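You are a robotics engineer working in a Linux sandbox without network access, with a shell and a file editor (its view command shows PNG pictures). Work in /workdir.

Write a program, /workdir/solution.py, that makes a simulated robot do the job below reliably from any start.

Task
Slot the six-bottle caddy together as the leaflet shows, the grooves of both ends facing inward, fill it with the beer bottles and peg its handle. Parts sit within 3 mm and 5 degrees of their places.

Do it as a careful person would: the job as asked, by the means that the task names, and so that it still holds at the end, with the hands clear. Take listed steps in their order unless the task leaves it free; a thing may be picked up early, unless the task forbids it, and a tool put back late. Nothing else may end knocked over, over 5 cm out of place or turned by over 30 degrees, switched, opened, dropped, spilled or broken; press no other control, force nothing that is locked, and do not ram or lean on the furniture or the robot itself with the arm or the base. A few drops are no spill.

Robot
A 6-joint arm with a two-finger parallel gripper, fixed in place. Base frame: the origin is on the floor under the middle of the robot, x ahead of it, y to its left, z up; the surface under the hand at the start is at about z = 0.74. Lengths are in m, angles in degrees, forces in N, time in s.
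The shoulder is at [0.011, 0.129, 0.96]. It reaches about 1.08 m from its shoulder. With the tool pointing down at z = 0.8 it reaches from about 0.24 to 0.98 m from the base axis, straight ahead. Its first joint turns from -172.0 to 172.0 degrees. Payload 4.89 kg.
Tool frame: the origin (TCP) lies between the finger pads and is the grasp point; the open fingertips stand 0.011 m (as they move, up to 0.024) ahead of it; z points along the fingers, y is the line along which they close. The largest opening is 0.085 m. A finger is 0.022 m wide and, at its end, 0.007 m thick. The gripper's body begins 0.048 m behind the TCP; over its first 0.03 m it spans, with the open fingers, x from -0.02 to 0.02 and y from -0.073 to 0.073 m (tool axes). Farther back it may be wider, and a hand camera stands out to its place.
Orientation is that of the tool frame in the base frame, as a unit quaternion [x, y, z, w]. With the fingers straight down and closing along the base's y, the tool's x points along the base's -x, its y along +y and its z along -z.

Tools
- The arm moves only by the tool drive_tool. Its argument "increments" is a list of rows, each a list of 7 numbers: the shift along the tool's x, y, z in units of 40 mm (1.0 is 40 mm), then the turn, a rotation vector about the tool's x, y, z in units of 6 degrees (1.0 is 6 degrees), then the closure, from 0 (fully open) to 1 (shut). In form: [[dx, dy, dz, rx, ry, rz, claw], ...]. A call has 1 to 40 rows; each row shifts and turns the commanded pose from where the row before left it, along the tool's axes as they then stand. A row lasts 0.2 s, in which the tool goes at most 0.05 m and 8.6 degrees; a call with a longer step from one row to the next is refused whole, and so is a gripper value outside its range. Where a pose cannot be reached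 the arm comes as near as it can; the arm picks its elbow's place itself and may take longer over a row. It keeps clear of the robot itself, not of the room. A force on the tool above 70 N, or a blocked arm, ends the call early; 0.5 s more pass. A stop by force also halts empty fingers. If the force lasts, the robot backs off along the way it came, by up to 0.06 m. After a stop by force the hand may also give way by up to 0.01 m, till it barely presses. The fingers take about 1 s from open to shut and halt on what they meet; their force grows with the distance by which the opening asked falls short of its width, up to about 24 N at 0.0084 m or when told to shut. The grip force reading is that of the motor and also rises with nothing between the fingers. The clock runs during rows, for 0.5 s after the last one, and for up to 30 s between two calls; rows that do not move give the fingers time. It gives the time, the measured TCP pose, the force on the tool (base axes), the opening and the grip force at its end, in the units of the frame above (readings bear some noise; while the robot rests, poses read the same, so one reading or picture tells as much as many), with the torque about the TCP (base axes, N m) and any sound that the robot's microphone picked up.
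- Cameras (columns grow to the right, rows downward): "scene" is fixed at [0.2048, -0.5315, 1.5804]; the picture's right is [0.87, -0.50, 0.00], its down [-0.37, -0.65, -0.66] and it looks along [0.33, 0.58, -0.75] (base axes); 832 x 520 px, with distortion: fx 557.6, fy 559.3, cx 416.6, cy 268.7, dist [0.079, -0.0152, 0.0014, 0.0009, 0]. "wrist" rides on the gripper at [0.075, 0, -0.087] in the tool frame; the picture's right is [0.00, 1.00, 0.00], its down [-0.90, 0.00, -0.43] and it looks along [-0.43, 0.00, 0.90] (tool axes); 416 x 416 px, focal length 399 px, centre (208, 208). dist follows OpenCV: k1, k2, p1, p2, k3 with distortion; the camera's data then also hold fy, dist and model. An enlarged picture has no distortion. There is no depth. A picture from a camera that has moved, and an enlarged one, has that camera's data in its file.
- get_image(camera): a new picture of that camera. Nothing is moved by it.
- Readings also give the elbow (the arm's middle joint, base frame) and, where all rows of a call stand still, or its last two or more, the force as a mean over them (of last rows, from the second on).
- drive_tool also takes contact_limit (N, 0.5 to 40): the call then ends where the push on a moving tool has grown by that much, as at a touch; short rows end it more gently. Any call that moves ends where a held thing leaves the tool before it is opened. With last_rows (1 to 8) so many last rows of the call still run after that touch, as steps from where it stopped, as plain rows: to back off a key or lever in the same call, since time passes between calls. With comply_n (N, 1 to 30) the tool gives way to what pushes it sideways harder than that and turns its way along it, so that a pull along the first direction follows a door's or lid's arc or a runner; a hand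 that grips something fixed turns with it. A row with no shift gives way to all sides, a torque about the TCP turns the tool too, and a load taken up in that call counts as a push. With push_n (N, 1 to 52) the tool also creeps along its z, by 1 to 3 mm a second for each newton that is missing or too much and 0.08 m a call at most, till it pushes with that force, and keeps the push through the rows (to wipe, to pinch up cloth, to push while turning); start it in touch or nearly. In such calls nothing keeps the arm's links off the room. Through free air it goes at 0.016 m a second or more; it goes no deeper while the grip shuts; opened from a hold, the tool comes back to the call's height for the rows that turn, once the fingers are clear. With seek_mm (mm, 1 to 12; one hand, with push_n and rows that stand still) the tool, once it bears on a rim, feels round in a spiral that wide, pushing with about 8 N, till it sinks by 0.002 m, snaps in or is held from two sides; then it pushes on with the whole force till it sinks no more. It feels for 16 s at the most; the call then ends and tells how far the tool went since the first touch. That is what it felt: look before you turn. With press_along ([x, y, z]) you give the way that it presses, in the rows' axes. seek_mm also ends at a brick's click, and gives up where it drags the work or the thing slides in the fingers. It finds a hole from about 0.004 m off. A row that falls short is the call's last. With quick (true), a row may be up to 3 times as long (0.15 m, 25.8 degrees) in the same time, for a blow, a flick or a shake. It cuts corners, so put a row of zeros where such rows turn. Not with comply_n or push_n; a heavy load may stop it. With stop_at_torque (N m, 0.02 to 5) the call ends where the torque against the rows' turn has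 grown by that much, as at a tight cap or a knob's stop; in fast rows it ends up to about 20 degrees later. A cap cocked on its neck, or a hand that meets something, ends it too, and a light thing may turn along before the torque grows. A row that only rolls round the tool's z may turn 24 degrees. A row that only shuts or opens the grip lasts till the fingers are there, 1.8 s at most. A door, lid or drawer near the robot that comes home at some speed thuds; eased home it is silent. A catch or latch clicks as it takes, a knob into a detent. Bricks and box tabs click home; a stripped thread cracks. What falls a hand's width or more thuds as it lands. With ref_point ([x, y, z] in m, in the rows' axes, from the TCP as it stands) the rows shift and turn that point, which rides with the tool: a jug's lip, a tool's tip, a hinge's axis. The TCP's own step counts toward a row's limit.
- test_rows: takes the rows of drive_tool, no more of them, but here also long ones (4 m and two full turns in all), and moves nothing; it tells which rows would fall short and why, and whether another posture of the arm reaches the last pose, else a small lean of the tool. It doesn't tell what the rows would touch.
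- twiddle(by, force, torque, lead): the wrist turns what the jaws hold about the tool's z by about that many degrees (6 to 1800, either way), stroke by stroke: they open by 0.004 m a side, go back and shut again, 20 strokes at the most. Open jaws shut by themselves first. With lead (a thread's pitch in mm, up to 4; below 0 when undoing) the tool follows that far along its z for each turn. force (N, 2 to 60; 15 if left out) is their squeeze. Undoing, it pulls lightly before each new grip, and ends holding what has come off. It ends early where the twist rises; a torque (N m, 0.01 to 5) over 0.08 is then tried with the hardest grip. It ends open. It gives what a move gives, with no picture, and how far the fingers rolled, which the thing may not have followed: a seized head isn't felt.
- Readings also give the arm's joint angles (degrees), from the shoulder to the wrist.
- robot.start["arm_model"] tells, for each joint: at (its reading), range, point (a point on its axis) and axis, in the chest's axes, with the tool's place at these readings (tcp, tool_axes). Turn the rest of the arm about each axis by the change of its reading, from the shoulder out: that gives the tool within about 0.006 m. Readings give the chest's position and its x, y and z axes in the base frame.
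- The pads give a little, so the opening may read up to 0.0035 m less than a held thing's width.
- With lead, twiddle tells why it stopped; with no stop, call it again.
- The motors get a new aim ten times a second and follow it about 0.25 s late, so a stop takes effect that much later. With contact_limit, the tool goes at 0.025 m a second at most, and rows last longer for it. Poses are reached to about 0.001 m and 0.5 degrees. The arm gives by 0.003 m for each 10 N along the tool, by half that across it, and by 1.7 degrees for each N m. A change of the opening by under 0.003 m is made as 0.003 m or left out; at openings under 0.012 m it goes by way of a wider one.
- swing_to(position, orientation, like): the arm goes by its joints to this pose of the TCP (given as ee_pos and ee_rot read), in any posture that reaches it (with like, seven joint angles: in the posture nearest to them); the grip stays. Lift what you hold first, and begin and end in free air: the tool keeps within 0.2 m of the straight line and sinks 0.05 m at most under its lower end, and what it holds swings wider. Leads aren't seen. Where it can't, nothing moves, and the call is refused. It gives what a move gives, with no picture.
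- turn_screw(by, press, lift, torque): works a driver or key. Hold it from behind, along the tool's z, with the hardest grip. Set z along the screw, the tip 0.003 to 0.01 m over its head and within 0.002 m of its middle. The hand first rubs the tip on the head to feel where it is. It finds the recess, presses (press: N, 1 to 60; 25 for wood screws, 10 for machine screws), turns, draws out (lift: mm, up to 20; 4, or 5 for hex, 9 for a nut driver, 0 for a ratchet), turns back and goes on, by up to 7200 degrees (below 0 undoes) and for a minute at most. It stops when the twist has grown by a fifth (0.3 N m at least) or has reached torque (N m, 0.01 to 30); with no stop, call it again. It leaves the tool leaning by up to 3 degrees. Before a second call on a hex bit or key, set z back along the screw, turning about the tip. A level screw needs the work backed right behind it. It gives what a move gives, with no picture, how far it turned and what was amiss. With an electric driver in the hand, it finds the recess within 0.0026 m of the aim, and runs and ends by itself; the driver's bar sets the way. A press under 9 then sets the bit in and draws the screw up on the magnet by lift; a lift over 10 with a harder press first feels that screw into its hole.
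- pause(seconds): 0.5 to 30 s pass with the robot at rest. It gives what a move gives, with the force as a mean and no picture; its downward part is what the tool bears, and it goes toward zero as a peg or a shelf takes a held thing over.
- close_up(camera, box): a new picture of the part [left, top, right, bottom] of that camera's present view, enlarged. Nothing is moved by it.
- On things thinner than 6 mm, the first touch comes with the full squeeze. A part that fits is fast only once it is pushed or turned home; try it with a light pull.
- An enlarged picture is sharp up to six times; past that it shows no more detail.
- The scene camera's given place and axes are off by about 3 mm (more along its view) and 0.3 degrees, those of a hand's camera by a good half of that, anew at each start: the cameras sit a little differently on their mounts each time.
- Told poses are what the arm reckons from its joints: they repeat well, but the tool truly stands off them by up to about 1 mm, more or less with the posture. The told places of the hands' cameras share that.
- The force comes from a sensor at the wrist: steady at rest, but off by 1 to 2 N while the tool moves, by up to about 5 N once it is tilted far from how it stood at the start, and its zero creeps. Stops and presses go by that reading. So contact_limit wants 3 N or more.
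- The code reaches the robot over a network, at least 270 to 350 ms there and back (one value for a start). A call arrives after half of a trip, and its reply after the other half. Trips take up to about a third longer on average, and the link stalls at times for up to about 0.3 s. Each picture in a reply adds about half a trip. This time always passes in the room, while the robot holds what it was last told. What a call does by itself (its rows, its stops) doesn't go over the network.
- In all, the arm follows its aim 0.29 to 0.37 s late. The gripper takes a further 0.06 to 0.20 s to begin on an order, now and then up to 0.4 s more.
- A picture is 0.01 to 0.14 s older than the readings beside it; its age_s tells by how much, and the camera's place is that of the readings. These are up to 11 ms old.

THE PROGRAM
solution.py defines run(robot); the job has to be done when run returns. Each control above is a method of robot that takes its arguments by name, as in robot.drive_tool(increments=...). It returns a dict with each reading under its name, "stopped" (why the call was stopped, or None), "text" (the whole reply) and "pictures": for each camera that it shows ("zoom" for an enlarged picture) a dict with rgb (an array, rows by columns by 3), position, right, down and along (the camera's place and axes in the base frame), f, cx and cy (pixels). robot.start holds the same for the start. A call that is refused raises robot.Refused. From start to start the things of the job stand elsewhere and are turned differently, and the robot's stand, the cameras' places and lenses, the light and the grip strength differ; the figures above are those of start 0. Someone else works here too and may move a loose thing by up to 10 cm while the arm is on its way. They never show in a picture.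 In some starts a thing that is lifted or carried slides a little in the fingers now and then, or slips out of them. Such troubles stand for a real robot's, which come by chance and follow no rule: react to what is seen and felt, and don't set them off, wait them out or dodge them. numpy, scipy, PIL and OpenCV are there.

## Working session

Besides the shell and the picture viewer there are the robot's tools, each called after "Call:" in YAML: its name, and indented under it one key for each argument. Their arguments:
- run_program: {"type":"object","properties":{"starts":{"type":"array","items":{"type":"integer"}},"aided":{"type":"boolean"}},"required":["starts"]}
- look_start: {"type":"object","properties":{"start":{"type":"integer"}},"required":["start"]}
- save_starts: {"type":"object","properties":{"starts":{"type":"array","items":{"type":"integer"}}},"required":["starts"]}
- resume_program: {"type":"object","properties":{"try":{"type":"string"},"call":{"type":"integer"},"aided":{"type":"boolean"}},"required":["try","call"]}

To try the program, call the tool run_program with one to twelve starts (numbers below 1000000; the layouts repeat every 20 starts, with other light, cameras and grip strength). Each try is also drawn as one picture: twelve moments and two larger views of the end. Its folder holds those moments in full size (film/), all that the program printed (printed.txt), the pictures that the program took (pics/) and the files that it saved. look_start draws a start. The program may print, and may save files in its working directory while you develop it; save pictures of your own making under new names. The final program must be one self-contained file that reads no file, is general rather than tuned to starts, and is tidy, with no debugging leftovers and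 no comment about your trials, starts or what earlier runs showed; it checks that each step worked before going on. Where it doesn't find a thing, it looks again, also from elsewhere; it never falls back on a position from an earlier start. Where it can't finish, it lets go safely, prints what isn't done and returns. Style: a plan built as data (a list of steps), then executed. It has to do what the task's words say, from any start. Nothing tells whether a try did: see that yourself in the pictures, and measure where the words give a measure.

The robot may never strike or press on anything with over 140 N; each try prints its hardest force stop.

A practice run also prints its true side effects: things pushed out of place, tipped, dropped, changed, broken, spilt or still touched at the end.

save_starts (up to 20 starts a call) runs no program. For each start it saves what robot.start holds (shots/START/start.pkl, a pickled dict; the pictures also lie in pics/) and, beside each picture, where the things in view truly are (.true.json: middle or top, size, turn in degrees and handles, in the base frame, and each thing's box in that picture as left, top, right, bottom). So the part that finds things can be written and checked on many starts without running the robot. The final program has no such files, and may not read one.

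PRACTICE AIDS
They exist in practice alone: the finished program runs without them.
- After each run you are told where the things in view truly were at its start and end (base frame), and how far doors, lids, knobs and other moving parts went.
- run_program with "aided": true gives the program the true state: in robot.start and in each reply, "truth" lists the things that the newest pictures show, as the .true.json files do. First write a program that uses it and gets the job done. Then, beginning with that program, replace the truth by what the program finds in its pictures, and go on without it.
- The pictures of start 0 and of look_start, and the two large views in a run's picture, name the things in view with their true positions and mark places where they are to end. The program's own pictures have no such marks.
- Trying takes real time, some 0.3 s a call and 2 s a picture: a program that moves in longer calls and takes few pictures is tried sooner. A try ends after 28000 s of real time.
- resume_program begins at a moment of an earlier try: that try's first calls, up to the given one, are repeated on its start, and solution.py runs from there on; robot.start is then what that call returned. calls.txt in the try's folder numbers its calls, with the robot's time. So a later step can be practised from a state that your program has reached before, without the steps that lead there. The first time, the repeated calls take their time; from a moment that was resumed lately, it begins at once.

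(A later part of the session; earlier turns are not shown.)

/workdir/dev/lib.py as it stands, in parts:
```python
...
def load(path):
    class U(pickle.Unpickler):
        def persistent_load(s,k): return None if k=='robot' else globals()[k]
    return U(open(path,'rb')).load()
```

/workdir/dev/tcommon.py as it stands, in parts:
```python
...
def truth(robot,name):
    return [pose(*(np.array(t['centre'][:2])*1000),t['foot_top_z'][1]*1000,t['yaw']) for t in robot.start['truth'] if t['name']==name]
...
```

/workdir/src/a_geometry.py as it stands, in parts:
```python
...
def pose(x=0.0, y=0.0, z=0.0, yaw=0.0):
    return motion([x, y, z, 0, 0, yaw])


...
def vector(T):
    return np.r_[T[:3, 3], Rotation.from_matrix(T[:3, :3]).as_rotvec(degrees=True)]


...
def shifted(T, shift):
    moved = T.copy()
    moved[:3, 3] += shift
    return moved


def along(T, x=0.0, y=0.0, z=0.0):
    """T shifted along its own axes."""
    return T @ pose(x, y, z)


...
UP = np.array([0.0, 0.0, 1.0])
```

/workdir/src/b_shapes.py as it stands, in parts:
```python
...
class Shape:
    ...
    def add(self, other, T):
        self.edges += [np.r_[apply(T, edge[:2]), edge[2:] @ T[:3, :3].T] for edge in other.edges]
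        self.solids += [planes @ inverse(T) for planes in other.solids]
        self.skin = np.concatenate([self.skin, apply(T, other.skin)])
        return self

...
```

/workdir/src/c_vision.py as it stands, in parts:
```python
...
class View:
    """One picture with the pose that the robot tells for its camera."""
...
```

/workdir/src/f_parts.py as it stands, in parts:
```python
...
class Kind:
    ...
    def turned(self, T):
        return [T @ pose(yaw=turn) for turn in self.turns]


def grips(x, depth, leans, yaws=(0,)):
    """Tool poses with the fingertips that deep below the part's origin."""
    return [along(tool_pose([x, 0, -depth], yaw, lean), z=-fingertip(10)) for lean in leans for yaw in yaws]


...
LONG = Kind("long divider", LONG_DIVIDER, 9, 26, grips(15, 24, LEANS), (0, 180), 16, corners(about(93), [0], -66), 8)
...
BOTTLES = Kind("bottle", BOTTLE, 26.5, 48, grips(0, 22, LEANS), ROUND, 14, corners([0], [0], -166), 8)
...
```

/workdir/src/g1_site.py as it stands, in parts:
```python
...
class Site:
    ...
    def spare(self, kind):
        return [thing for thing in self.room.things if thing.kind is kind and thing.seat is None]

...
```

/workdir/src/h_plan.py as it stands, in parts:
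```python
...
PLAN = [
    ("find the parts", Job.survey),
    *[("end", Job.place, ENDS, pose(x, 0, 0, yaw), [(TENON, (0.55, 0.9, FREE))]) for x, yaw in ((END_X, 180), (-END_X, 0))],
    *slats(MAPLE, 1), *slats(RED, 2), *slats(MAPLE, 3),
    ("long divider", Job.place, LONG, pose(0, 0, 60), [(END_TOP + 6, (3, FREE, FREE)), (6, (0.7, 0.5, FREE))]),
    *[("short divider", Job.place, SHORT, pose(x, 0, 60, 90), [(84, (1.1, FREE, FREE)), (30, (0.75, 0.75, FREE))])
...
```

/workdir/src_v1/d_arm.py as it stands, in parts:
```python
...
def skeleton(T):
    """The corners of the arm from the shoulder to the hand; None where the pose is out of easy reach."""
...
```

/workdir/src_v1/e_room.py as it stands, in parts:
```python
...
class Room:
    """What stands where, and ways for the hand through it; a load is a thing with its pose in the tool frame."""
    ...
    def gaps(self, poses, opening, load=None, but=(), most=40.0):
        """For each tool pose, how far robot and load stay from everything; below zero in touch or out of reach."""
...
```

```bash
cd /workdir; cat dev/debug.py dev/build.sh dev/show.py dev/crop.py dev/holds.py dev/lib.py dev/feas.py
```

```text
# ---- development wrapper
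import pickle,sys,os,time,traceback,io
np.set_printoptions(precision=2,suppress=True,linewidth=200)
LOG=open('log.txt','w'); ORDER=open('order.txt','w'); FITS=open('fits.pkl','wb'); TRUTH=open('truth.pkl','wb')
def log(*a): print(*a,file=LOG,flush=True)
class Proxy:
    def __init__(s,r,n=0): s.r=r; s.n=n; s.start=r.start
    def __getattr__(s,k):
        f=getattr(s.r,k)
        if k=='Refused': return f
        def g(**kw):
            s.n+=1; out=f(**kw)
            for p in (out.get('pictures') or {}).values(): p['n']=s.n; ORDER.write(f'{s.n}\n'); ORDER.flush()
            if out.get('pictures') and out.get('truth'): pickle.dump((s.n,JOB[0].arm.pose if JOB else None,out['truth']),TRUTH); TRUTH.flush()
            if k=='drive_tool':
                rows=np.array(kw['increments']); o={a:b for a,b in kw.items() if a!='increments'}
                snd={a:b for a,b in out.items() if a not in KNOWN}
                log(f"   d{s.n} t{out['time']:.0f} r{len(rows)}",np.round(np.array(out['ee_pos'])*1000,1),'F',np.array(out['contact_force']),'M',np.array(out['wrist_torque'])+np.cross(Rotation.from_quat(out['ee_rot']).as_matrix()[:,2]*.142,out['contact_force']),'w%.1f'%(out['width']*1000),o or '',(out['stopped'] or '')[:60],snd or '',EXTRA(out))
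            return out
        return g
KNOWN={'stopped','text','time','ee_pos','ee_rot','contact_force','wrist_torque','width','grip_force','joint angles','elbow','chest position','chest axes','pictures','truth','mean force',"joints allow a turn about the tool's z of"}
EXTRA=lambda out:''
_print=print
_vinit=View.__init__
def vinit(s,p): _vinit(s,p); s.n=p.get('n',0)
View.__init__=vinit
_adjust=adjust
def adjust(sightings,bl,sigmas,reaches):
    t=time.time(); f=_adjust(sightings,bl,sigmas,reaches)
    recs=[]
    for v,sh,pl in sightings:
        a=visible_edges(v,sh,pl(f.values),[*bl,*[(s,at(f.values)) for w,s,at in sightings if w is v and at is not pl]]); recs.append((v.n,a[1].astype('f4')))
    pickle.dump(recs,FITS); FITS.flush()
    if len(reaches) and not QUIET and sys._getframe(2).f_code.co_name not in ('<genexpr>',) and sys._getframe(3).f_code.co_name not in ('<genexpr>','spot'): log('  fit',sorted({v.n for v,*_ in sightings}),*[f.values[i:i+6] for i in range(6*(len(f.values)>12 or len(sightings)==2),len(f.values),6)],'sup',(f.agreed/(f.shown+3)),f.shown.astype(int),'%.1fs'%(time.time()-t))
    return f
QUIET=False
def trace(cls,name,after):
    f=getattr(cls,name)
    def g(s,*a,**k):
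        r=f(s,*a,**k); after(s,r,*a,**k); return r
    setattr(cls,name,g)
trace(Fitting,'feel',lambda s,r,level,*a:log('  feel',[int(i) for i in r],'level %.1f left %.1f'%(level,s.left()),'miss',s.miss().ravel(),'felt',vector(s.felt)))
trace(Fitting,'align',lambda s,r,left,*a:log('  align',s.arm.robot.n,s.miss(left).ravel()))
trace(Fitting,'advance',lambda s,r,left,*a:log('  advance %.1f -> %.1f'%(left,s.left())))
trace(Job,'choose',lambda s,r,*a:log('  choose',r[1][:3,3],'grip',[i for i,g in enumerate(r[0].kind.grips) if g is r[2]],'roll',round(roll(r[1]@r[2]))))
NAMED={k:v for k,v in list(globals().items()) if isinstance(v,(Shape,Kind))}
def save(job,i,extra=None):
    nm={id(v):k for k,v in NAMED.items()}
    class P(pickle.Pickler):
        def persistent_id(s,o):
            if id(o) in nm: return nm[id(o)]
            if isinstance(o,Proxy): return 'robot'
            if isinstance(o,type) and o.__name__ in ('Job','Arm','Room','Thing','Shape','View'): return o.__name__
    P(open(f'state{i}.pkl' if extra is None else f'{i}.pkl','wb')).dump((job,job.arm.robot.n if extra is None else extra))
View.__getstate__=lambda s:{k:v for k,v in s.__dict__.items() if k!='tone'}
_match=Site.match
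def match(s,*a):
    save(s,f'match{a[1].n}',a); return _match(s,*a)
Site.match=match
_fit_pose=fit_pose
def fit_pose(views,*a):
    if len(views)==1 and JOB and sys._getframe(1).f_code.co_name!='<listcomp>' and sys._getframe(1).f_code.co_name not in ('spot','<genexpr>'): save(JOB[0],f'pose{views[0].n}',(views,*a))
    return _fit_pose(views,*a)
JOB=[]
def restore(path,robot):
    class U(pickle.Unpickler):
        def persistent_load(s,k): return robot if k=='robot' else globals()[k]
    job,robot.n=U(open(path,'rb')).load(); return job
def run(robot):
    robot=Proxy(robot); first=0
    if RESUME: job=restore(f'/workdir/runs/{RESUME[0]}/state{RESUME[1]}.pkl',robot); first=RESUME[1]
    else: job=Job(robot)
    t0=time.time(); JOB.append(job)
    for i,(name,action,*args) in list(enumerate(PLAN))[first:LAST]:
        save(job,i); log(f'STEP {i} {name} call {robot.n} real {time.time()-t0:.0f}')
        for attempt in range(4):
            try: action(job,*args); break
            except Trouble as e:
                log('TROUBLE',robot.n,repr(e)); print(i,robot.n,e); save(job,f'trouble{robot.n}',i)
                robot.get_image(camera='wrist'); robot.get_image(camera='scene')
                if attempt==3 or 'slipped' in str(e): return
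                try: job.recover(e)
                except Exception as e: log('FAILED',traceback.format_exc()); print(repr(e)); return
            except Exception as e:
                log('FAILED',traceback.format_exc()); print('step',i,name,repr(e)); return
        for p in job.built()[1:]:
            if not hasattr(p,'logged'): p.logged=1; log('  placed',vector(inverse(job.floor.pose@p.seat)@p.pose),'floor',vector(job.floor.pose))
    save(job,i+1); log(f'END call {robot.n} real {time.time()-t0:.0f}')
#!/bin/bash
# usage: build.sh [last step] [run folder, step to resume]
cd /workdir; cat src/[a-h]*.py dev/debug.py $EXTRA > solution.py
echo "LAST=${1:-99}" >> solution.py
if [ -n "$2" ]; then echo "RESUME=('$2',$3)" >> solution.py; grep -E "^(STEP $3 |END)" runs/$2/log.txt | head -1; else echo "RESUME=None" >> solution.py; fi
python3 -m py_compile solution.py
# usage: show.py run n [n ...]: pictures with the last fit that used them
import sys,pickle,glob,cv2,numpy as np
run=glob.glob(f'/workdir/runs/{sys.argv[1]}*')[0]; want=[int(a) for a in sys.argv[2:]]
f=open(run+'/fits.pkl','rb'); last={}
while True:
    try: recs=pickle.load(f)
    except Exception: break
    for n in {n for n,_ in recs}: last[n]=[p for m,p in recs if m==n]
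order=[int(l) for l in open(run+'/order.txt')]; files=dict(zip(order[::-1],sorted(glob.glob(run+'/pics/*.png'),key=lambda f:int(f.split('/')[-1].split('_')[0]))[::-1]))
ims=[]; k=1.5 if len(want)<=4 else 1
for n in want:
    im=cv2.imread(files[n]); im=cv2.resize(im,None,fx=k,fy=k,interpolation=cv2.INTER_CUBIC)
    for P,c in zip(last.get(n,[]),[(0,255,0),(255,255,0),(255,0,255)]*9):
        for p in P: cv2.circle(im,(int((p[0]*k-.5)*16),int((p[1]*k-.5)*16)),12,c,-1,cv2.LINE_AA,4)
    cv2.putText(im,str(n),(4,16),0,.5,(0,255,255)); ims.append(cv2.resize(im,(int(416*k),)*2))
c=2 if len(want)<=4 else 3
c=min(c,len(ims))
while len(ims)%c: ims.append(np.zeros_like(ims[0]))
cv2.imwrite('/workdir/view/p.png',np.vstack([np.hstack(ims[i:i+c]) for i in range(0,len(ims),c)]))
# usage: crop.py run n x0 y0 x1 y1 [n x0 ...]
import sys,pickle,glob,cv2,numpy as np
run=glob.glob(f'/workdir/runs/{sys.argv[1]}*')[0]; a=[int(x) for x in sys.argv[2:]]
f=open(run+'/fits.pkl','rb'); last={}
while True:
    try: recs=pickle.load(f)
    except Exception: break
    for n in {n for n,_ in recs}: last[n]=[p for m,p in recs if m==n]
order=[int(l) for l in open(run+'/order.txt')]; files=dict(zip(order[::-1],sorted(glob.glob(run+'/pics/*.png'),key=lambda f:int(f.split('/')[-1].split('_')[0]))[::-1]))
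ims=[]
for n,x0,y0,x1,y1 in np.reshape(a,(-1,5)):
    im=cv2.imread(files[n]); print(im.shape); k=500/(x1-x0); im=cv2.resize(im[y0:y1,x0:x1],(500,500),interpolation=cv2.INTER_CUBIC)
    for P,c in zip(last.get(n,[]),[(0,255,0),(255,0,0),(255,0,255)]*9):
        for p in P: cv2.circle(im,(int(((p[0]-x0)*k-.5)*16),int(((p[1]-y0)*k-.5)*16)),24,c,-1,cv2.LINE_AA,4)
    ims.append(im)
cv2.imwrite('/workdir/view/p.png',np.hstack(ims))
exec(open('/workdir/dev/lib.py').read())
import re
for run in sys.argv[1:]:
  R=glob.glob(f'/workdir/runs/{run}*')[0]+'/'
  last=None
  for n in sorted(int(re.findall(r'match(\d+)',f)[0]) for f in glob.glob(R+'match*.pkl')):
    job,(loose,near,far)=load(R+f'match{n}.pkl')
    if not job.load: last=None; continue
    if last is None: job.gripped=g=job.load[1]; last=1
    job.gripped=g
    try: sup=job.match(loose,near,far)
    except Trouble as e: print(n,e); continue
    print(run,n,job.load[0].kind.name,vector(inverse(pose(z=14))@job.load[1]@inverse(g)@pose(z=14)),'%.2f'%sup[-1])
print(vector(job.arm.hand_fix))
import glob,pickle,sys,time,json
exec(''.join(open(f).read() for f in sorted(glob.glob('/workdir/src/[a-h]*.py'))))
np.set_printoptions(precision=2,suppress=True,linewidth=170)
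def toolpose(r):
    T=np.eye(4); T[:3,:3]=Rotation.from_quat(r['ee_rot']).as_matrix(); T[:3,3]=np.array(r['ee_pos'])*1000; return T
def draw(view,bodies,k=2,blockers=()):
    im=cv2.resize(view.rgb,None,fx=k,fy=k,interpolation=cv2.INTER_CUBIC)
    for shape,T in bodies:
        px=visible_edges(view,shape,T,list(blockers))[1]
        for p in px: cv2.circle(im,(int((p[0]*k-.5)*16),int((p[1]*k-.5)*16)),12,(0,255,0),-1,cv2.LINE_AA,4)
    return im
def write(n,im): cv2.imwrite('/workdir/view/'+n+'.png',np.ascontiguousarray(im[...,::-1]))
def grid(ims,c):
    ims=list(ims)
    while len(ims)%c: ims.append(np.zeros_like(ims[0]))
    return np.vstack([np.hstack(ims[i:i+c]) for i in range(0,len(ims),c)])
def _setstate(s,d): s.__dict__.update(d); s.tone=cv2.GaussianBlur(np.sqrt(s.rgb.astype(np.float32)+8),(0,0),0.7)
View.__setstate__=_setstate
def load(path):
    class U(pickle.Unpickler):
        def persistent_load(s,k): return None if k=='robot' else globals()[k]
    return U(open(path,'rb')).load()
exec(open('/workdir/dev/lib.py').read())
def layout(n):
    tr={}
    for f in glob.glob(f'/workdir/shots/{n}/pics/*.true.json'):
        for t in json.load(open(f))['things']: tr[t['name'],tuple(t['centre'])]=t
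    P=lambda t,z:pose(t['centre'][0]*1000,t['centre'][1]*1000,z,t['yaw'])
    fl=[P(t,758) for (k,_),t in tr.items() if k=='caddy floor'][0]
    ends=sorted([P(t,760) for (k,_),t in tr.items() if k=='caddy end'],key=lambda T:-T[1,3])
    pegs=[t for (k,_),t in tr.items() if 'peg' in k and t['centre'][2]<.765]
    return fl,[e@inverse(L[-1][1]) for e,L in zip(ends,(BOARD_TRAY,BOTTLE_TRAY))],pegs
def world(n):
    fl,trays,pegs=layout(n); j=Job.__new__(Job); j.room=Room(); j.load=None; j.trays=[]; j.pegs=pegs
    if fl[:3,0]@(fl[:3,3]-BASE)<0: fl=fl@pose(yaw=180)
    j.floor=j.room.add(FLOOR,fl,None,np.eye(4)); j.room.add(LEAFLET,pose(*fl[:2,3],TABLE_Z))
    for T,L in zip(trays,(BOARD_TRAY,BOTTLE_TRAY)):
        j.trays.append(j.room.add(TRAY,T))
        for i,(k,X) in enumerate(L): j.room.add(k.shape,T@X,RED if k is MAPLE and i in(2,5) else k)
    for X in PEG_HOLES: j.room.add(PEG,trays[1]@X,PEGS)
    return j
def attempt(j,kind,seats,way,lefts):
    try: part,start,grip=j.choose(kind,seats,way,lefts)
    except Trouble: return 'X',j.spare(kind)[0],seats[0]
    return str([g is grip for g in kind.grips].index(True)),part,j.stances(part,seats,grip,way,lefts)[0]
if __name__=='__main__':
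  quick=sys.argv[1]=='q'
  for n in map(int,sys.argv[1+quick:]):
    j=world(n); t0=time.time(); out=[]; F=j.floor.pose
    for name,act,*a in PLAN[1:]:
        if act is Job.place:
            kind,seat,gates=a
            r,part,end=('.',j.spare(kind)[0],F@seat) if quick else attempt(j,kind,kind.turned(F@seat),DOWNWARD,(0,gates[0][0]+6))
        elif act is Job.start_handle:
            r,part,end=attempt(j,HANDLES,HANDLES.turned(F@pose(z=HOLE_Z+9.8)),FORWARD,(END_X,a[0][0]+6)); H=end; r='H'+r+'(%d)'%heading(H)
        elif act is Job.finish_handle:
            r=[str(i) for i,g in enumerate(SECOND_HOLDS) if j.stances(part,[H],g,FORWARD,(0,END_X)) and j.stances(part,[along(H,-END_X)],g,DOWNWARD,(0,0))]; r='h'+(''.join(r) or 'X')
            for t,p in zip(j.pegs,j.spare(PEGS)):
                c=np.array(t['centre'])*1000
                p.pose=pose(*c[:2],783.5) if not t['tilt'] else pose(*c[:2],746.5,t['yaw'])@motion([0,0,0,0,90,0])@pose(z=21.7)
        else:
            r,part,end=attempt(j,PEGS,PEGS.turned(F@pose(a[0]*PEG_X,0,HOLE_Z+9.8+28)),DOWNWARD,(0,21.5))
        out.append(r); part.pose=end; part.seat=inverse(F)@end
    print(n,vector(F)[[0,1,5]].round(),' '.join(out),'%.0fs'%(time.time()-t0),flush=True)
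```

```bash
cd /workdir; ls runs | tail -30; for s in 23 27; do echo == $s; grep -n -A14 "STEP 10\|STEP 11" runs/025_start$s/log.txt | tail -32 | cut -c1-220; done
```

```text
018_start0
019_start0
020_start0
021_start0
022_start0
024_start22
025_start21
025_start22
025_start23
025_start24
025_start25
025_start26
025_start27
025_start28
025_start29
025_start30
025_start31
025_start32
== 23
341:STEP 10 short divider call 298 real 1120
342-  choose [548.11 474.38 812.2 ] grip [0] roll -42
343-   d299 t714 r1 [667.4  74.9 863. ] F [ 0.  -0.8 -1.1] M [ 0.01  0.01 -0.02] w17.9    
344-   d300 t723 r36 [550.1 521.5 860.6] F [ 0.1 -0.1 -0.6] M [0.03 0.02 0.03] w17.9    
345-  fit [301] [-0.9   0.79  0.29  0.    0.    0.1 ] sup [0.98] [128] 0.0s
346-   d302 t727 r9 [550.2 502.8 821.1] F [-0.4 -0.8 -0.8] M [0.02 0.03 0.04] w17.9 {'contact_limit': 6}   
347-  fit [303] [ 0.98 -0.34  0.32  0.    0.   -0.25] sup [0.98] [138] 0.0s
348-   d304 t730 r1 [550.2 503.  821.2] F [-0.2 -0.8 -0.8] M [0.01 0.   0.05] w8.7    
349-   d305 t732 r5 [550.3 503.2 836.8] F [ 0.8 -0.3 -2.1] M [0.06 0.02 0.02] w8.7    
350-TROUBLE 305 Trouble('no room for the hand at the place of the short divider')
351-   d308 t737 r7 [550.2 503.3 866.8] F [-0.3 -0.8 -1. ] M [0.07 0.02 0.03] w8.7 {'contact_limit': 10}   
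352-TROUBLE 308 Trouble('no room for the hand at the place of the short divider')
353-   d311 t742 r7 [549.9 503.5 897.1] F [ 0.2 -0.3 -2. ] M [0.06 0.03 0.01] w8.7 {'contact_limit': 10}   
354-TROUBLE 311 Trouble('no room for the hand at the place of the short divider')
355-   d314 t746 r7 [549.8 503.4 927.1] F [-0.5 -0.7 -2. ] M [0.06 0.03 0.01] w8.7 {'contact_limit': 10}   
== 27
305:STEP 10 short divider call 270 real 1076
306-  choose [554.97 568.71 812.09] grip [0] roll -37
307-   d271 t669 r1 [644.5 195.1 862.8] F [-0.3 -0.4 -0.4] M [ 0.   -0.01 -0.02] w18.0    
308-   d272 t678 r36 [558.2 618.6 862. ] F [-0.9 -0.5  0.3] M [ 0.01 -0.    0.01] w18.0    
309-  fit [273] [-1.02  0.17  0.18  0.    0.    0.01] sup [0.95] [126] 0.1s
310-   d274 t682 r10 [557.6 598.1 820.8] F [-1.2 -0.1  0.2] M [0.02 0.02 0.02] w18.0 {'contact_limit': 6}   
311-  fit [275] [ 0.5  -0.18  0.7   0.    0.    0.02] sup [0.98] [138] 0.0s
312-   d276 t685 r1 [557.7 598.1 820.5] F [-0.8 -0.1  0.4] M [ 0.01 -0.    0.03] w9.2    
313-   d277 t687 r5 [557.5 597.9 836.3] F [-1.3 -0.1 -0.6] M [ 0.04  0.   -0.01] w8.8    
314-TROUBLE 277 Trouble('no room for the hand at the place of the short divider')
315-   d280 t691 r7 [557.6 598.1 867. ] F [-1.9 -0.4 -0.9] M [ 0.03 -0.   -0.01] w8.8 {'contact_limit': 10}   
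316-TROUBLE 280 Trouble('no room for the hand at the place of the short divider')
317-   d283 t696 r7 [557.5 598.4 896.4] F [-1.  -0.2 -0.5] M [ 0.05 -0.   -0.01] w8.8 {'contact_limit': 10}   
318-TROUBLE 283 Trouble('no room for the hand at the place of the short divider')
319-   d286 t701 r6 [557.4 598.4 926.1] F [-0.9 -1.  -0.7] M [ 0.05  0.   -0.02] w8.8 {'contact_limit': 10}   
```

```bash
cd /workdir; ls runs/025_start23 | grep -v "match\|pose" | head -50; cat runs/025_start23/printed.txt | tail -20 | cut -c1-400; free -m; nproc
```

```text
calls.txt
film
film.png
fits.pkl
log.txt
order.txt
pics
printed.txt
solution.py
state0.pkl
state1.pkl
state10.pkl
state2.pkl
state3.pkl
state4.pkl
state5.pkl
state6.pkl
state7.pkl
state8.pkl
state9.pkl
trouble305.pkl
trouble308.pkl
trouble311.pkl
trouble314.pkl
truth.pkl
10 305 no room for the hand at the place of the short divider
10 308 no room for the hand at the place of the short divider
10 311 no room for the hand at the place of the short divider
10 314 no room for the hand at the place of the short divider
               total        used        free      shared  buff/cache   available
Mem:            3984         358        3233          13         626        3626
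Swap:              0           0           0
2
```

```bash
cd /workdir; cat > /tmp/a.py <<'E'
exec(open('/workdir/dev/lib.py').read())
for run,n in (('23',305),('27',277)):
    job,i=load(f'/workdir/runs/025_start{run}/trouble{n}.pkl')
    part,hold=job.load; kind=part.kind
    print('hold vs plan',vector(hold@kind.grips[0]), vector(inverse(kind.grips[0])@inverse(hold)))
    seat=PLAN[10][3]
    for T in kind.turned(job.floor.pose@seat):
      for grip in (kind.grips[0],inverse(hold)):
        tools=[shifted(T@grip,UP*left) for left in np.linspace(0,90,6)]
        if skeleton(tools[0]) is None: print('unreach'); continue
        coming=[along(tools[0],z=-b) for b in (0,22,45)]
        print(job.room.gaps(coming,kind.opening,but=[part],most=8),job.room.gaps(tools,kind.width,but=[part],most=8))
        for th in job.room.things:
            r=Room(); r.things=[th]
            g=min(r.gaps(coming,kind.opening,most=8).min(),r.gaps(tools,kind.width,most=8).min())
            if g<3 and th is not part: print('   ',th.kind and th.kind.name,th.pose[:3,3],g)
E
python3 /tmp/a.py
```

```text
hold vs plan [-0.68  0.    0.05  0.    0.12  0.  ] [ 0.68  0.   -0.05  0.   -0.12  0.  ]
[2 8 8] [1 4 8 8 8 8]
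    end [555.19  43.17 758.82] 1
[1 8 8] [0 4 8 8 8 8]
    end [555.19  43.17 758.82] 0
[2 8 8] [1 4 8 8 8 8]
    end [555.19  43.17 758.82] 1
[2 8 8] [0 4 8 8 8 8]
    end [555.19  43.17 758.82] 0
hold vs plan [-0.21  0.   -1.13  0.    0.06  0.  ] [ 0.2   0.    1.14  0.   -0.06  0.  ]
unreach
unreach
[2 8 8] [1 4 7 8 8 8]
    end [626.65  78.51 758.24] 1
[1 8 8] [0 4 7 8 8 8]
    end [626.65  78.51 758.24] 0
```

View /workdir/runs/025_start30/film.png

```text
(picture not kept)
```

```bash
cd /workdir; cat > dev/truth.py <<'E'
# usage: truth.py run name-substring: prints changes of the true places
import sys,pickle,glob,numpy as np
def records(run):
    f=open(glob.glob(f'/workdir/runs/{run}*')[0]+'/truth.pkl','rb')
    while True:
        try: yield pickle.load(f)
        except Exception: return
if __name__=='__main__':
  seen=[]
  for n,T,tr in records(sys.argv[1]):
    if len(sys.argv)>3 and not int(sys.argv[3])<=n<=int(sys.argv[4]): continue
    for t in (tr if isinstance(tr,list) else tr['things']):
        if sys.argv[2] in t['name']:
            k=(t['name'],tuple(t['centre']),t.get('yaw'),t.get('tilt'))
            if k not in seen: seen.append(k); print(n,*k)
E
python3 dev/truth.py 025_start30 "short" | head -20; python3 - <<'E'
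import sys; sys.path.insert(0,'/workdir/dev')
from truth import *
names=set()
for n,T,tr in records('025_start30'):
    for t in tr: names.add(t['name'])
print(names); print(tr[0])
E
tail -32 runs/025_start30/log.txt | cut -c1-200
```

```text
2 short divider (0.579, 0.513, 0.781) -90.0 0
2 short divider (0.579, 0.367, 0.781) -90.0 0
522 short divider (0.568, 0.513, 0.781) -90.0 11
522 short divider (0.57, 0.367, 0.781) -90.0 7
566 short divider (0.569, 0.367, 0.781) -90.0 8
{'short divider', 'small beer bottle', 'maple slat', 'red slat', 'long divider', 'handle peg', 'caddy end', 'caddy floor'}
{'name': 'caddy floor', 'centre': [0.751, 0.134, 0.749], 'size': [0.246, 0.17, 0.018], 'yaw': -97.0, 'tilt': 0, 'foot_top_z': [0.74, 0.758]}
STEP 10 short divider call 546 real 1528
  choose [570.45 512.38 813.49] grip [0] roll -45
   d547 t1097 r1 [748.5 120.6 867.4] F [ 0.3  0.6 -0.5] M [-0.02 -0.02  0.03] w18.0    
   d548 t1107 r40 [ 582.8  548.7 1035.1] F [0.2 0.8 1.2] M [-0.06 -0.08  0.02] w18.0    
   d549 t1110 r9 [572.6 562.  862.7] F [-0.1 -0.6  1.1] M [-0.05 -0.09  0.04] w18.0    
  fit [550] [-0.15 -0.15  0.    0.    0.    0.15] sup [0.92] [126] 0.1s
   d551 t1114 r10 [571.9 550.  836.7] F [-0.1  0.   1.8] M [-0.12 -0.05  0.02] w18.0 {'contact_limit': 6} stopped in row 9: the force on the tool changed by as much a {'stopped in row 9': "the force o
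TROUBLE 551 Missing('the fingers met something at the short divider')
   d554 t1117 r1 [571.9 550.1 836.8] F [0.  0.3 1.7] M [-0.04 -0.06  0.04] w30.0    
   d555 t1120 r7 [572.  549.8 867. ] F [-0.4  0.   0.5] M [-0.05 -0.08  0.02] w30.0 {'contact_limit': 10}   
  choose [570.6  512.23 813.49] grip [0] roll -45
   d556 t1121 r1 [572.  549.8 866.7] F [-0.2  0.   0.7] M [-0.05 -0.09  0.02] w18.0    
   d557 t1123 r2 [570.1 560.3 862.5] F [ 0.6 -0.4  1. ] M [-0.04 -0.1   0.04] w18.0    
  fit [558] [ 3.13  0.08 -0.05  0.    0.    0.01] sup [0.82] [126] 0.0s
   d559 t1126 r9 [571.2 550.9 836.3] F [-0.1 -0.5  2.1] M [-0.19 -0.03  0.01] w18.0 {'contact_limit': 6} stopped in row 8: the force on the tool changed by as much a {'stopped in row 8': "the force on
TROUBLE 559 Missing('the fingers met something at the short divider')
   d562 t1130 r1 [571.1 551.1 836.3] F [-0.1  0.   1.1] M [-0.06 -0.08  0.02] w30.0    
   d563 t1132 r6 [571.1 551.1 865.8] F [ 0.  -0.4  1.2] M [-0.05 -0.08  0.02] w30.0 {'contact_limit': 10}   
  choose [570.51 515.36 813.43] grip [0] roll -45
   d564 t1134 r1 [571.2 551.1 865.7] F [-0.1 -1.   1.2] M [-0.06 -0.08  0.  ] w18.0    
   d565 t1135 r2 [570.7 563.3 863. ] F [-0.4 -0.2  0.8] M [-0.06 -0.09  0.02] w18.0    
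  fit [566] [ 0.87  0.17 -0.03  0.    0.    0.08] sup [0.89] [126] 0.0s
   d567 t1139 r9 [571.4 552.2 836.4] F [-0.5 -0.1  2.3] M [-0.12 -0.06  0.03] w18.0 {'contact_limit': 6} stopped in row 8: the force on the tool changed by as much a {'stopped in row 8': "the force on
TROUBLE 567 Missing('the fingers met something at the short divider')
   d570 t1142 r1 [571.4 552.3 836.5] F [-0.1 -0.2  2. ] M [-0.06 -0.09  0.03] w30.0    
   d571 t1144 r6 [571.3 552.1 866.2] F [-0.6  0.   1.2] M [-0.05 -0.07  0.  ] w30.0 {'contact_limit': 10}   
  choose [570.34 516.23 813.4 ] grip [0] roll -45
   d572 t1146 r1 [571.3 552.1 866.2] F [-0.4  0.   1.4] M [-0.05 -0.08  0.02] w18.0    
   d573 t1147 r2 [570.6 565.  862. ] F [ 0.3 -0.5  0.9] M [-0.07 -0.09  0.03] w18.0    
  fit [574] [-0.3  -0.11 -0.14  0.    0.   -0.06] sup [0.89] [126] 0.0s
   d575 t1151 r10 [570.5 552.4 836.4] F [-0.2 -0.5  2.1] M [-0.13 -0.03  0.03] w18.0 {'contact_limit': 6} stopped in row 8: the force on the tool changed by as much a {'stopped in row 8': "the force o
TROUBLE 575 Missing('the fingers met something at the short divider')
```

```bash
cd /workdir; python3 - <<'E'
import sys; sys.path.insert(0,'/workdir/dev')
from truth import *
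out=[]
for n,T,tr in records('025_start30'):
    s=[(t['tilt']) for t in tr if t['name']=='short divider']
    if s: out.append(f'{n}:{s}')
print(' '.join(out))
E
grep -n "STEP\|TROUBLE" runs/025_start30/log.txt | head -20; grep -A12 "STEP 9 " runs/025_start30/log.txt | cut -c1-180; grep -A8 "STEP 8 " runs/025_start30/log.txt | cut -c1-180
```

```text
2:[0, 0] 4:[0, 0] 6:[0, 0] 8:[0, 0] 10:[0, 0] 12:[0, 0] 14:[0, 0] 16:[0, 0] 18:[0, 0] 20:[0, 0] 22:[0, 0] 25:[0, 0] 27:[0, 0] 31:[0, 0] 32:[0, 0] 46:[0, 0] 47:[0, 0] 49:[0, 0] 51:[0, 0] 55:[0, 0] 56:[0, 0] 58:[0, 0] 59:[0, 0] 61:[0, 0] 67:[0, 0] 68:[0, 0] 71:[0, 0] 73:[0, 0] 77:[0, 0] 78:[0, 0] 80:[0, 0] 81:[0, 0] 83:[0, 0] 85:[0, 0] 87:[0, 0] 100:[0, 0] 101:[0, 0] 103:[0, 0] 105:[0, 0] 109:[0, 0] 110:[0, 0] 112:[0, 0] 113:[0, 0] 115:[0, 0] 117:[0, 0] 119:[0, 0] 126:[0, 0] 127:[0, 0] 129:[0, 0] 131:[0, 0] 135:[0, 0] 136:[0, 0] 138:[0, 0] 139:[0, 0] 141:[0, 0] 143:[0, 0] 145:[0, 0] 147:[0, 0] 154:[0, 0] 155:[0, 0] 157:[0, 0] 159:[0, 0] 163:[0, 0] 164:[0, 0] 166:[0, 0] 167:[0, 0] 179:[0, 0] 180:[0, 0] 182:[0, 0] 184:[0, 0] 188:[0, 0] 189:[0, 0] 191:[0, 0] 192:[0, 0] 200:[0, 0] 201:[0, 0] 203:[0, 0] 205:[0, 0] 209:[0, 0] 210:[0, 0] 212:[0, 0] 213:[0, 0] 215:[0, 0] 217:[0, 0] 219:[0, 0] 221:[0, 0] 223:[0, 0] 226:[0, 0] 227:[0, 0] 232:[0, 0] 234:[0, 0] 241:[0, 0] 242:[0, 0] 244:[0, 0] 246:[0, 0] 257:[0, 0] 258:[0, 0] 260:[0, 0] 262:[0, 0] 264:[0, 0] 266:[0, 0] 268:[0, 0] 271:[0, 0] 274:[0, 0] 275:[0, 0] 279:[0, 0] 280:[0, 0] 286:[0, 0] 287:[0, 0] 294:[0, 0] 295:[0, 0] 301:[0, 0] 302:[0, 0] 308:[0, 0] 309:[0, 0] 311:[0, 0] 317:[0, 0] 318:[0, 0] 320:[0, 0] 322:[0, 0] 324:[0, 0] 326:[0, 0] 328:[0, 0] 330:[0, 0] 332:[0, 0] 334:[0, 0] 336:[0, 0] 339:[0, 0] 340:[0, 0] 350:[0, 0] 351:[0, 0] 364:[0, 0] 365:[0, 0] 371:[0, 0] 372:[0, 0]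 375:[0, 0] 376:[0, 0] 378:[0, 0] 379:[0, 0] 392:[0, 0] 393:[0, 0] 401:[0, 0] 402:[0, 0] 412:[0, 0] 413:[0, 0] 415:[0, 0] 419:[0, 0] 420:[0, 0] 422:[0, 0] 424:[0, 0] 428:[0, 0] 429:[0, 0] 432:[0, 0] 438:[0, 0] 439:[0, 0] 441:[0, 0] 443:[0, 0] 445:[0, 0] 451:[0, 0] 452:[0, 0] 454:[0, 0] 458:[0, 0] 459:[0, 0] 464:[0, 0] 465:[0, 0] 472:[0, 0] 473:[0, 0] 480:[0, 0] 481:[0, 0] 483:[0, 0] 489:[0, 0] 490:[0, 0] 492:[0, 0] 500:[0, 0] 501:[0, 0] 511:[0, 0] 512:[0, 0] 515:[0, 0] 517:[0, 0] 522:[11, 7] 523:[11, 7] 525:[11, 7] 530:[11, 7] 531:[11, 7] 537:[11, 7] 538:[11, 7] 545:[11, 7] 546:[11, 7] 550:[11, 7] 552:[11, 7] 553:[11, 7] 558:[11, 7] 560:[11, 7] 561:[11, 7] 566:[11, 8] 568:[11, 8] 569:[11, 8] 574:[11, 8] 576:[11, 8] 577:[11, 8]
1:STEP 0 find the parts call 0 real 0
16:STEP 1 end call 22 real 568
48:STEP 2 end call 47 real 610
75:STEP 3 maple slat call 68 real 654
112:STEP 4 maple slat call 101 real 716
142:STEP 5 red slat call 127 real 775
173:STEP 6 red slat call 155 real 832
205:STEP 7 maple slat call 180 real 889
233:STEP 8 maple slat call 201 real 934
408:TROUBLE 370 Trouble('the maple slat does not go in')
570:STEP 9 long divider call 512 real 1453
615:STEP 10 short divider call 546 real 1528
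622:TROUBLE 551 Missing('the fingers met something at the short divider')
630:TROUBLE 559 Missing('the fingers met something at the short divider')
638:TROUBLE 567 Missing('the fingers met something at the short divider')
646:TROUBLE 575 Missing('the fingers met something at the short divider')
STEP 9 long divider call 512 real 1453
  choose [526.3  439.47 819.49] grip [0] roll -57
   d513 t1018 r1 [680.3 109.5 899.8] F [0.3 0.  0. ] M [-0.01 -0.05  0.02] w26.0    
   d514 t1025 r27 [527.1 454.  864.3] F [0.1 0.  1. ] M [-0.   -0.04  0.04] w26.0    
  fit [515] [-1.59  2.72  0.13  0.    0.    0.15] sup [0.77] [242] 0.0s
   d516 t1029 r10 [525.2 452.1 817.1] F [ 0.1 -0.4  0. ] M [-0.02 -0.04  0.06] w26.0 {'contact_limit': 6}   
  fit [517] [-0.37  0.48 -0.1   0.    0.   -0.23] sup [0.81] [229] 0.0s
   d518 t1032 r1 [527.4 451.7 818. ] F [ 7.1 -1.9  0.6] M [-0.2  -1.53  0.08] w9.2    
   d519 t1034 r4 [524.8 452.3 832.4] F [ 0.2  0.2 -0.7] M [ 0.01 -0.05  0.01] w8.8    
   d520 t1043 r40 [ 746.4  133.7 1074. ] F [-0.5 -0.1  0. ] M [-0.03 -0.03  0.03] w8.8    
   d521 t1045 r6 [ 750.6  119.7 1033.3] F [-0.7 -0.1  1.2] M [-0.01 -0.02  0.04] w8.8    
  advance 214.0 -> 214.4
  fit [522, 523] [-0.57 -0.13  0.04 -0.03 -0.01 -0.03] [-1.44 -0.16  0.2  -0.    0.08  0.01] sup [0.96 0.98 0.92 0.44] [407 820 126 142] 0.6s
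STEP 8 maple slat call 201 real 934
  choose [705.09 337.1  781.49] grip [0] roll 18
   d202 t487 r34 [677.4 337.3 833.7] F [-0.4  0.7  0.4] M [-0.03 -0.01  0.03] w22.0    
  fit [203] [ 1.62  1.02 -0.02  0.    0.    0.21] sup [0.98] [168] 0.0s
   d204 t490 r9 [679.1 337.  788.5] F [-0.6 -0.1  0.6] M [-0.02 -0.01  0.03] w22.0 {'contact_limit': 6}   
  fit [205] [-0.32 -0.23 -0.07  0.    0.   -0.08] sup [0.97] [137] 0.1s
   d206 t494 r1 [679.  337.2 788.5] F [-1.2  1.7  0.7] M [ 0.1  -0.02 -0.  ] w6.0    
   d207 t496 r5 [679.6 336.9 804.7] F [ 0.   1.  -0.1] M [-0.03 -0.02  0.01] w6.0    
   d208 t504 r34 [ 681.8  115.2 1010.2] F [0.2 0.1 1. ] M [-0.03 -0.01  0.03] w6.0    
```

```bash
cd /workdir; python3 dev/truth.py 025_start30 "" 0 30 | grep -v bottle; python3 dev/truth.py 025_start30 "long" 30 530; grep "choose" runs/025_start30/log.txt; python3 dev/show.py 025_start30 515 517 550 558
```

```text
2 caddy floor (0.75, 0.134, 0.749) -98.0 0
2 caddy end (0.732, 0.558, 0.854) -90.0 0
2 caddy end (0.716, -0.297, 0.854) 89.0 0
2 handle peg (0.709, -0.093, 0.766) 89.0 0
2 maple slat (0.714, 0.474, 0.765) 0.0 0
2 maple slat (0.714, 0.372, 0.765) 0.0 0
2 red slat (0.714, 0.508, 0.765) 0.0 0
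2 red slat (0.714, 0.406, 0.765) 0.0 0
2 maple slat (0.714, 0.338, 0.765) 0.0 0
2 maple slat (0.714, 0.44, 0.765) 0.0 0
2 long divider (0.535, 0.44, 0.784) -90.0 0
2 short divider (0.579, 0.513, 0.781) -90.0 0
2 short divider (0.579, 0.367, 0.781) -90.0 0
4 handle peg (0.609, -0.091, 0.766) 89.0 0
31 long divider (0.535, 0.44, 0.784) -90.0 0
517 long divider (0.534, 0.44, 0.784) -90.0 2
522 long divider (0.752, 0.132, 0.995) 83.0 1
525 long divider (0.751, 0.134, 0.999) 83.0 0
530 long divider (0.751, 0.137, 0.798) 83.0 0
  choose [723.55 557.06 762.49] grip [0] roll 31
  choose [ 717.9  -296.27  762.49] grip [1] roll -34
  choose [705.37 473.1  781.49] grip [0] roll 28
  choose [705.3  439.1  781.49] grip [0] roll 25
  choose [705.44 507.1  781.49] grip [0] roll 30
  choose [705.23 405.1  781.49] grip [0] roll 23
  choose [705.16 371.1  781.49] grip [0] roll 20
  choose [705.09 337.1  781.49] grip [0] roll 18
  choose [526.3  439.47 819.49] grip [0] roll -57
  choose [570.45 512.38 813.49] grip [0] roll -45
  choose [570.6  512.23 813.49] grip [0] roll -45
  choose [570.51 515.36 813.43] grip [0] roll -45
  choose [570.34 516.23 813.4 ] grip [0] roll -45
```

View /workdir/view/p.png

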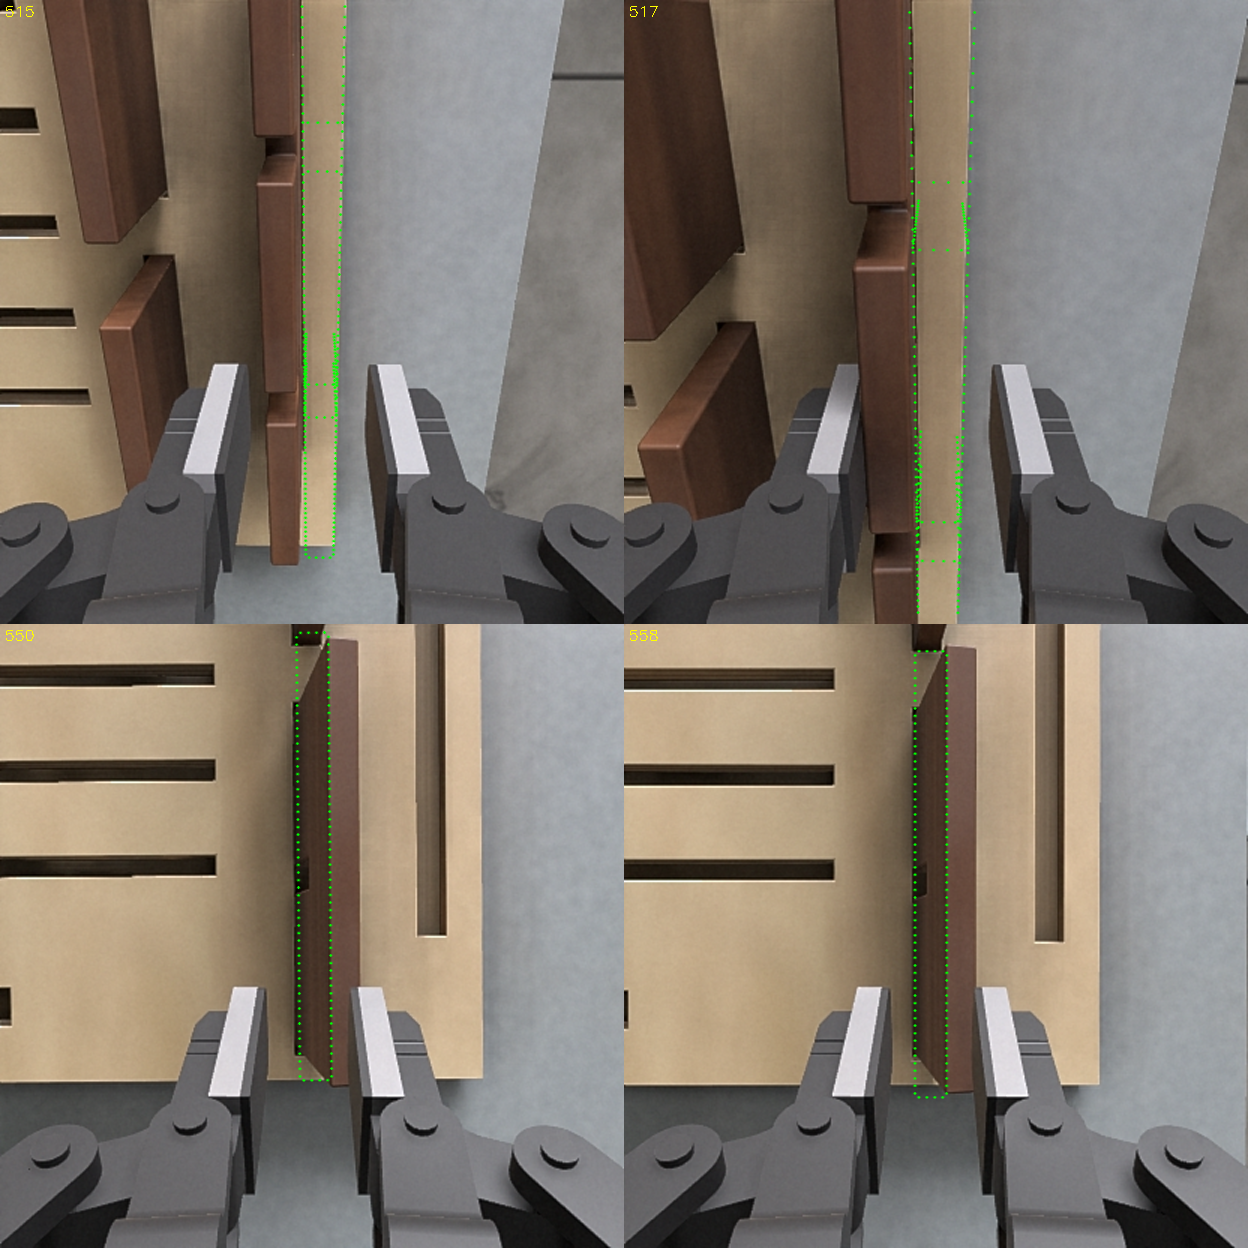

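```bash
cd /workdir; cat > /tmp/a.py <<'E'
exec(open('/workdir/dev/lib.py').read())
sys.path.insert(0,'/workdir/dev')
from truth import records
for s in range(22,31):
    job,_=load(f'/workdir/runs/025_start{s}/state1.pkl')
    recs=list(records(f'025_start{s}'))
    first={}
    for n,T,tr in recs:
        if n>22: break
        for t in tr: first[t['name'],tuple(t['centre'])]=t
    out=[]
    for nm,kind in (('long divider',LONG),('small beer bottle',BOTTLES)):
        P=np.array([c for (k,c) in first if k==nm])*1000
        d=[]
        for th in job.spare(kind):
            e=th.pose[:2,3]-P[:,:2]; d.append(e[np.linalg.norm(e,axis=1).argmin()])
        out.append(np.mean(d,0))
    P=[c for (k,c) in first if k=='caddy floor']
    # floor positions over time
    fl=[]
    for n,T,tr in recs:
        for t in tr:
            if t['name']=='caddy floor' and (not fl or np.linalg.norm(np.array(t['centre'])-fl[-1][1])>.003): fl.append((n,t['centre']))
    pegs=[]
    for n,T,tr in recs:
        for t in tr:
            if 'peg' in t['name'] and all(np.linalg.norm(np.array(t['centre'])-p[1])>.003 for p in pegs): pegs.append((n,t['centre']))
    print(s,*out,job.floor.pose[:2,3]-np.array(P[0][:2])*1000,fl,pegs)
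E
python3 /tmp/a.py
```

```text
22 [-0.19  0.56] [ 34.43 -36.04] [-0.35  0.62] [(2, [0.706, 0.08, 0.749])] [(2, [0.551, -0.148, 0.766]), (2, [0.65, -0.145, 0.766])]
23 [-0.05  1.75] [ 36.46 -35.59] [0.2  1.31] [(2, [0.653, 0.07, 0.749])] [(2, [0.572, -0.14, 0.766]), (2, [0.672, -0.137, 0.766])]
24 [-10.1   -2.22] [ 31.67 -39.95] [-1.01 -0.73] [(2, [0.748, 0.14, 0.749])] [(2, [0.61, -0.356, 0.746]), (2, [0.776, -0.095, 0.766])]
25 [-11.02   1.03] [ 37.98 -31.83] [-0.94  0.41] [(2, [0.758, 0.101, 0.749])] [(2, [0.631, -0.149, 0.766]), (2, [0.884, -0.269, 0.762])]
26 [0.59 0.54] [  1.96 -37.31] [ 0.79 -0.54] [(2, [0.612, 0.131, 0.749])] [(2, [0.522, -0.082, 0.766]), (2, [0.474, -0.314, 0.762])]
27 [ 0.47 -0.96] [ 32.59 -39.6 ] [ 0.12 -1.49] [(2, [0.642, 0.181, 0.749])] [(2, [0.563, -0.045, 0.766]), (2, [0.663, -0.045, 0.766])]
28 [ 0.86 -0.95] [ 33.63 -38.94] [-0.19 -1.01] [(2, [0.705, 0.06, 0.749])] [(2, [0.637, -0.141, 0.766]), (2, [0.737, -0.142, 0.766])]
29 [-0.91 -0.23] [ 34.33 -37.72] [-0.61 -1.08] [(2, [0.738, 0.189, 0.749])] [(2, [0.639, -0.036, 0.766]), (2, [0.739, -0.035, 0.766])]
30 [-8.7  -0.53] [  1.07 -37.62] [0.06 0.52] [(2, [0.75, 0.134, 0.749])] [(2, [0.709, -0.093, 0.766]), (4, [0.609, -0.091, 0.766])]
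```

```bash
cd /workdir; ls runs/025_start30/pics | head -8; cat >> dev/lib.py <<'E'
def pictures(run):
    R=glob.glob(f'/workdir/runs/{run}*')[0]
    order=[int(l) for l in open(R+'/order.txt')]
    return dict(zip(order[::-1],sorted(glob.glob(R+'/pics/*.png'),key=lambda f:int(f.split('/')[-1].split('_')[0]))[::-1]))
def getview(path,fix=None):
    d=json.load(open(path[:-4]+'.json')); d['rgb']=cv2.imread(path)[...,::-1].copy(); v=View(d)
    if fix is not None: v.camera=v.told@fix
    return v
E
cat runs/025_start30/pics/$(ls runs/025_start30/pics | grep json | sed -n 3p) | head -c 600; python3 dev/show.py 025_start30 2 4 6
```

```text
000_scene.json
000_scene.png
000_wrist.json
000_wrist.png
002_wrist.json
002_wrist.png
005_wrist.json
005_wrist.png
{"position": [0.3551, 0.4595, 1.2768], "right": [-0.0004, 1.0, -0.0002], "down": [0.9019, 0.0005, 0.432], "along": [0.432, 0.0, -0.9019], "f": 399.2, "cx": 208.0, "cy": 208.0, "age_s": 0.041}
```

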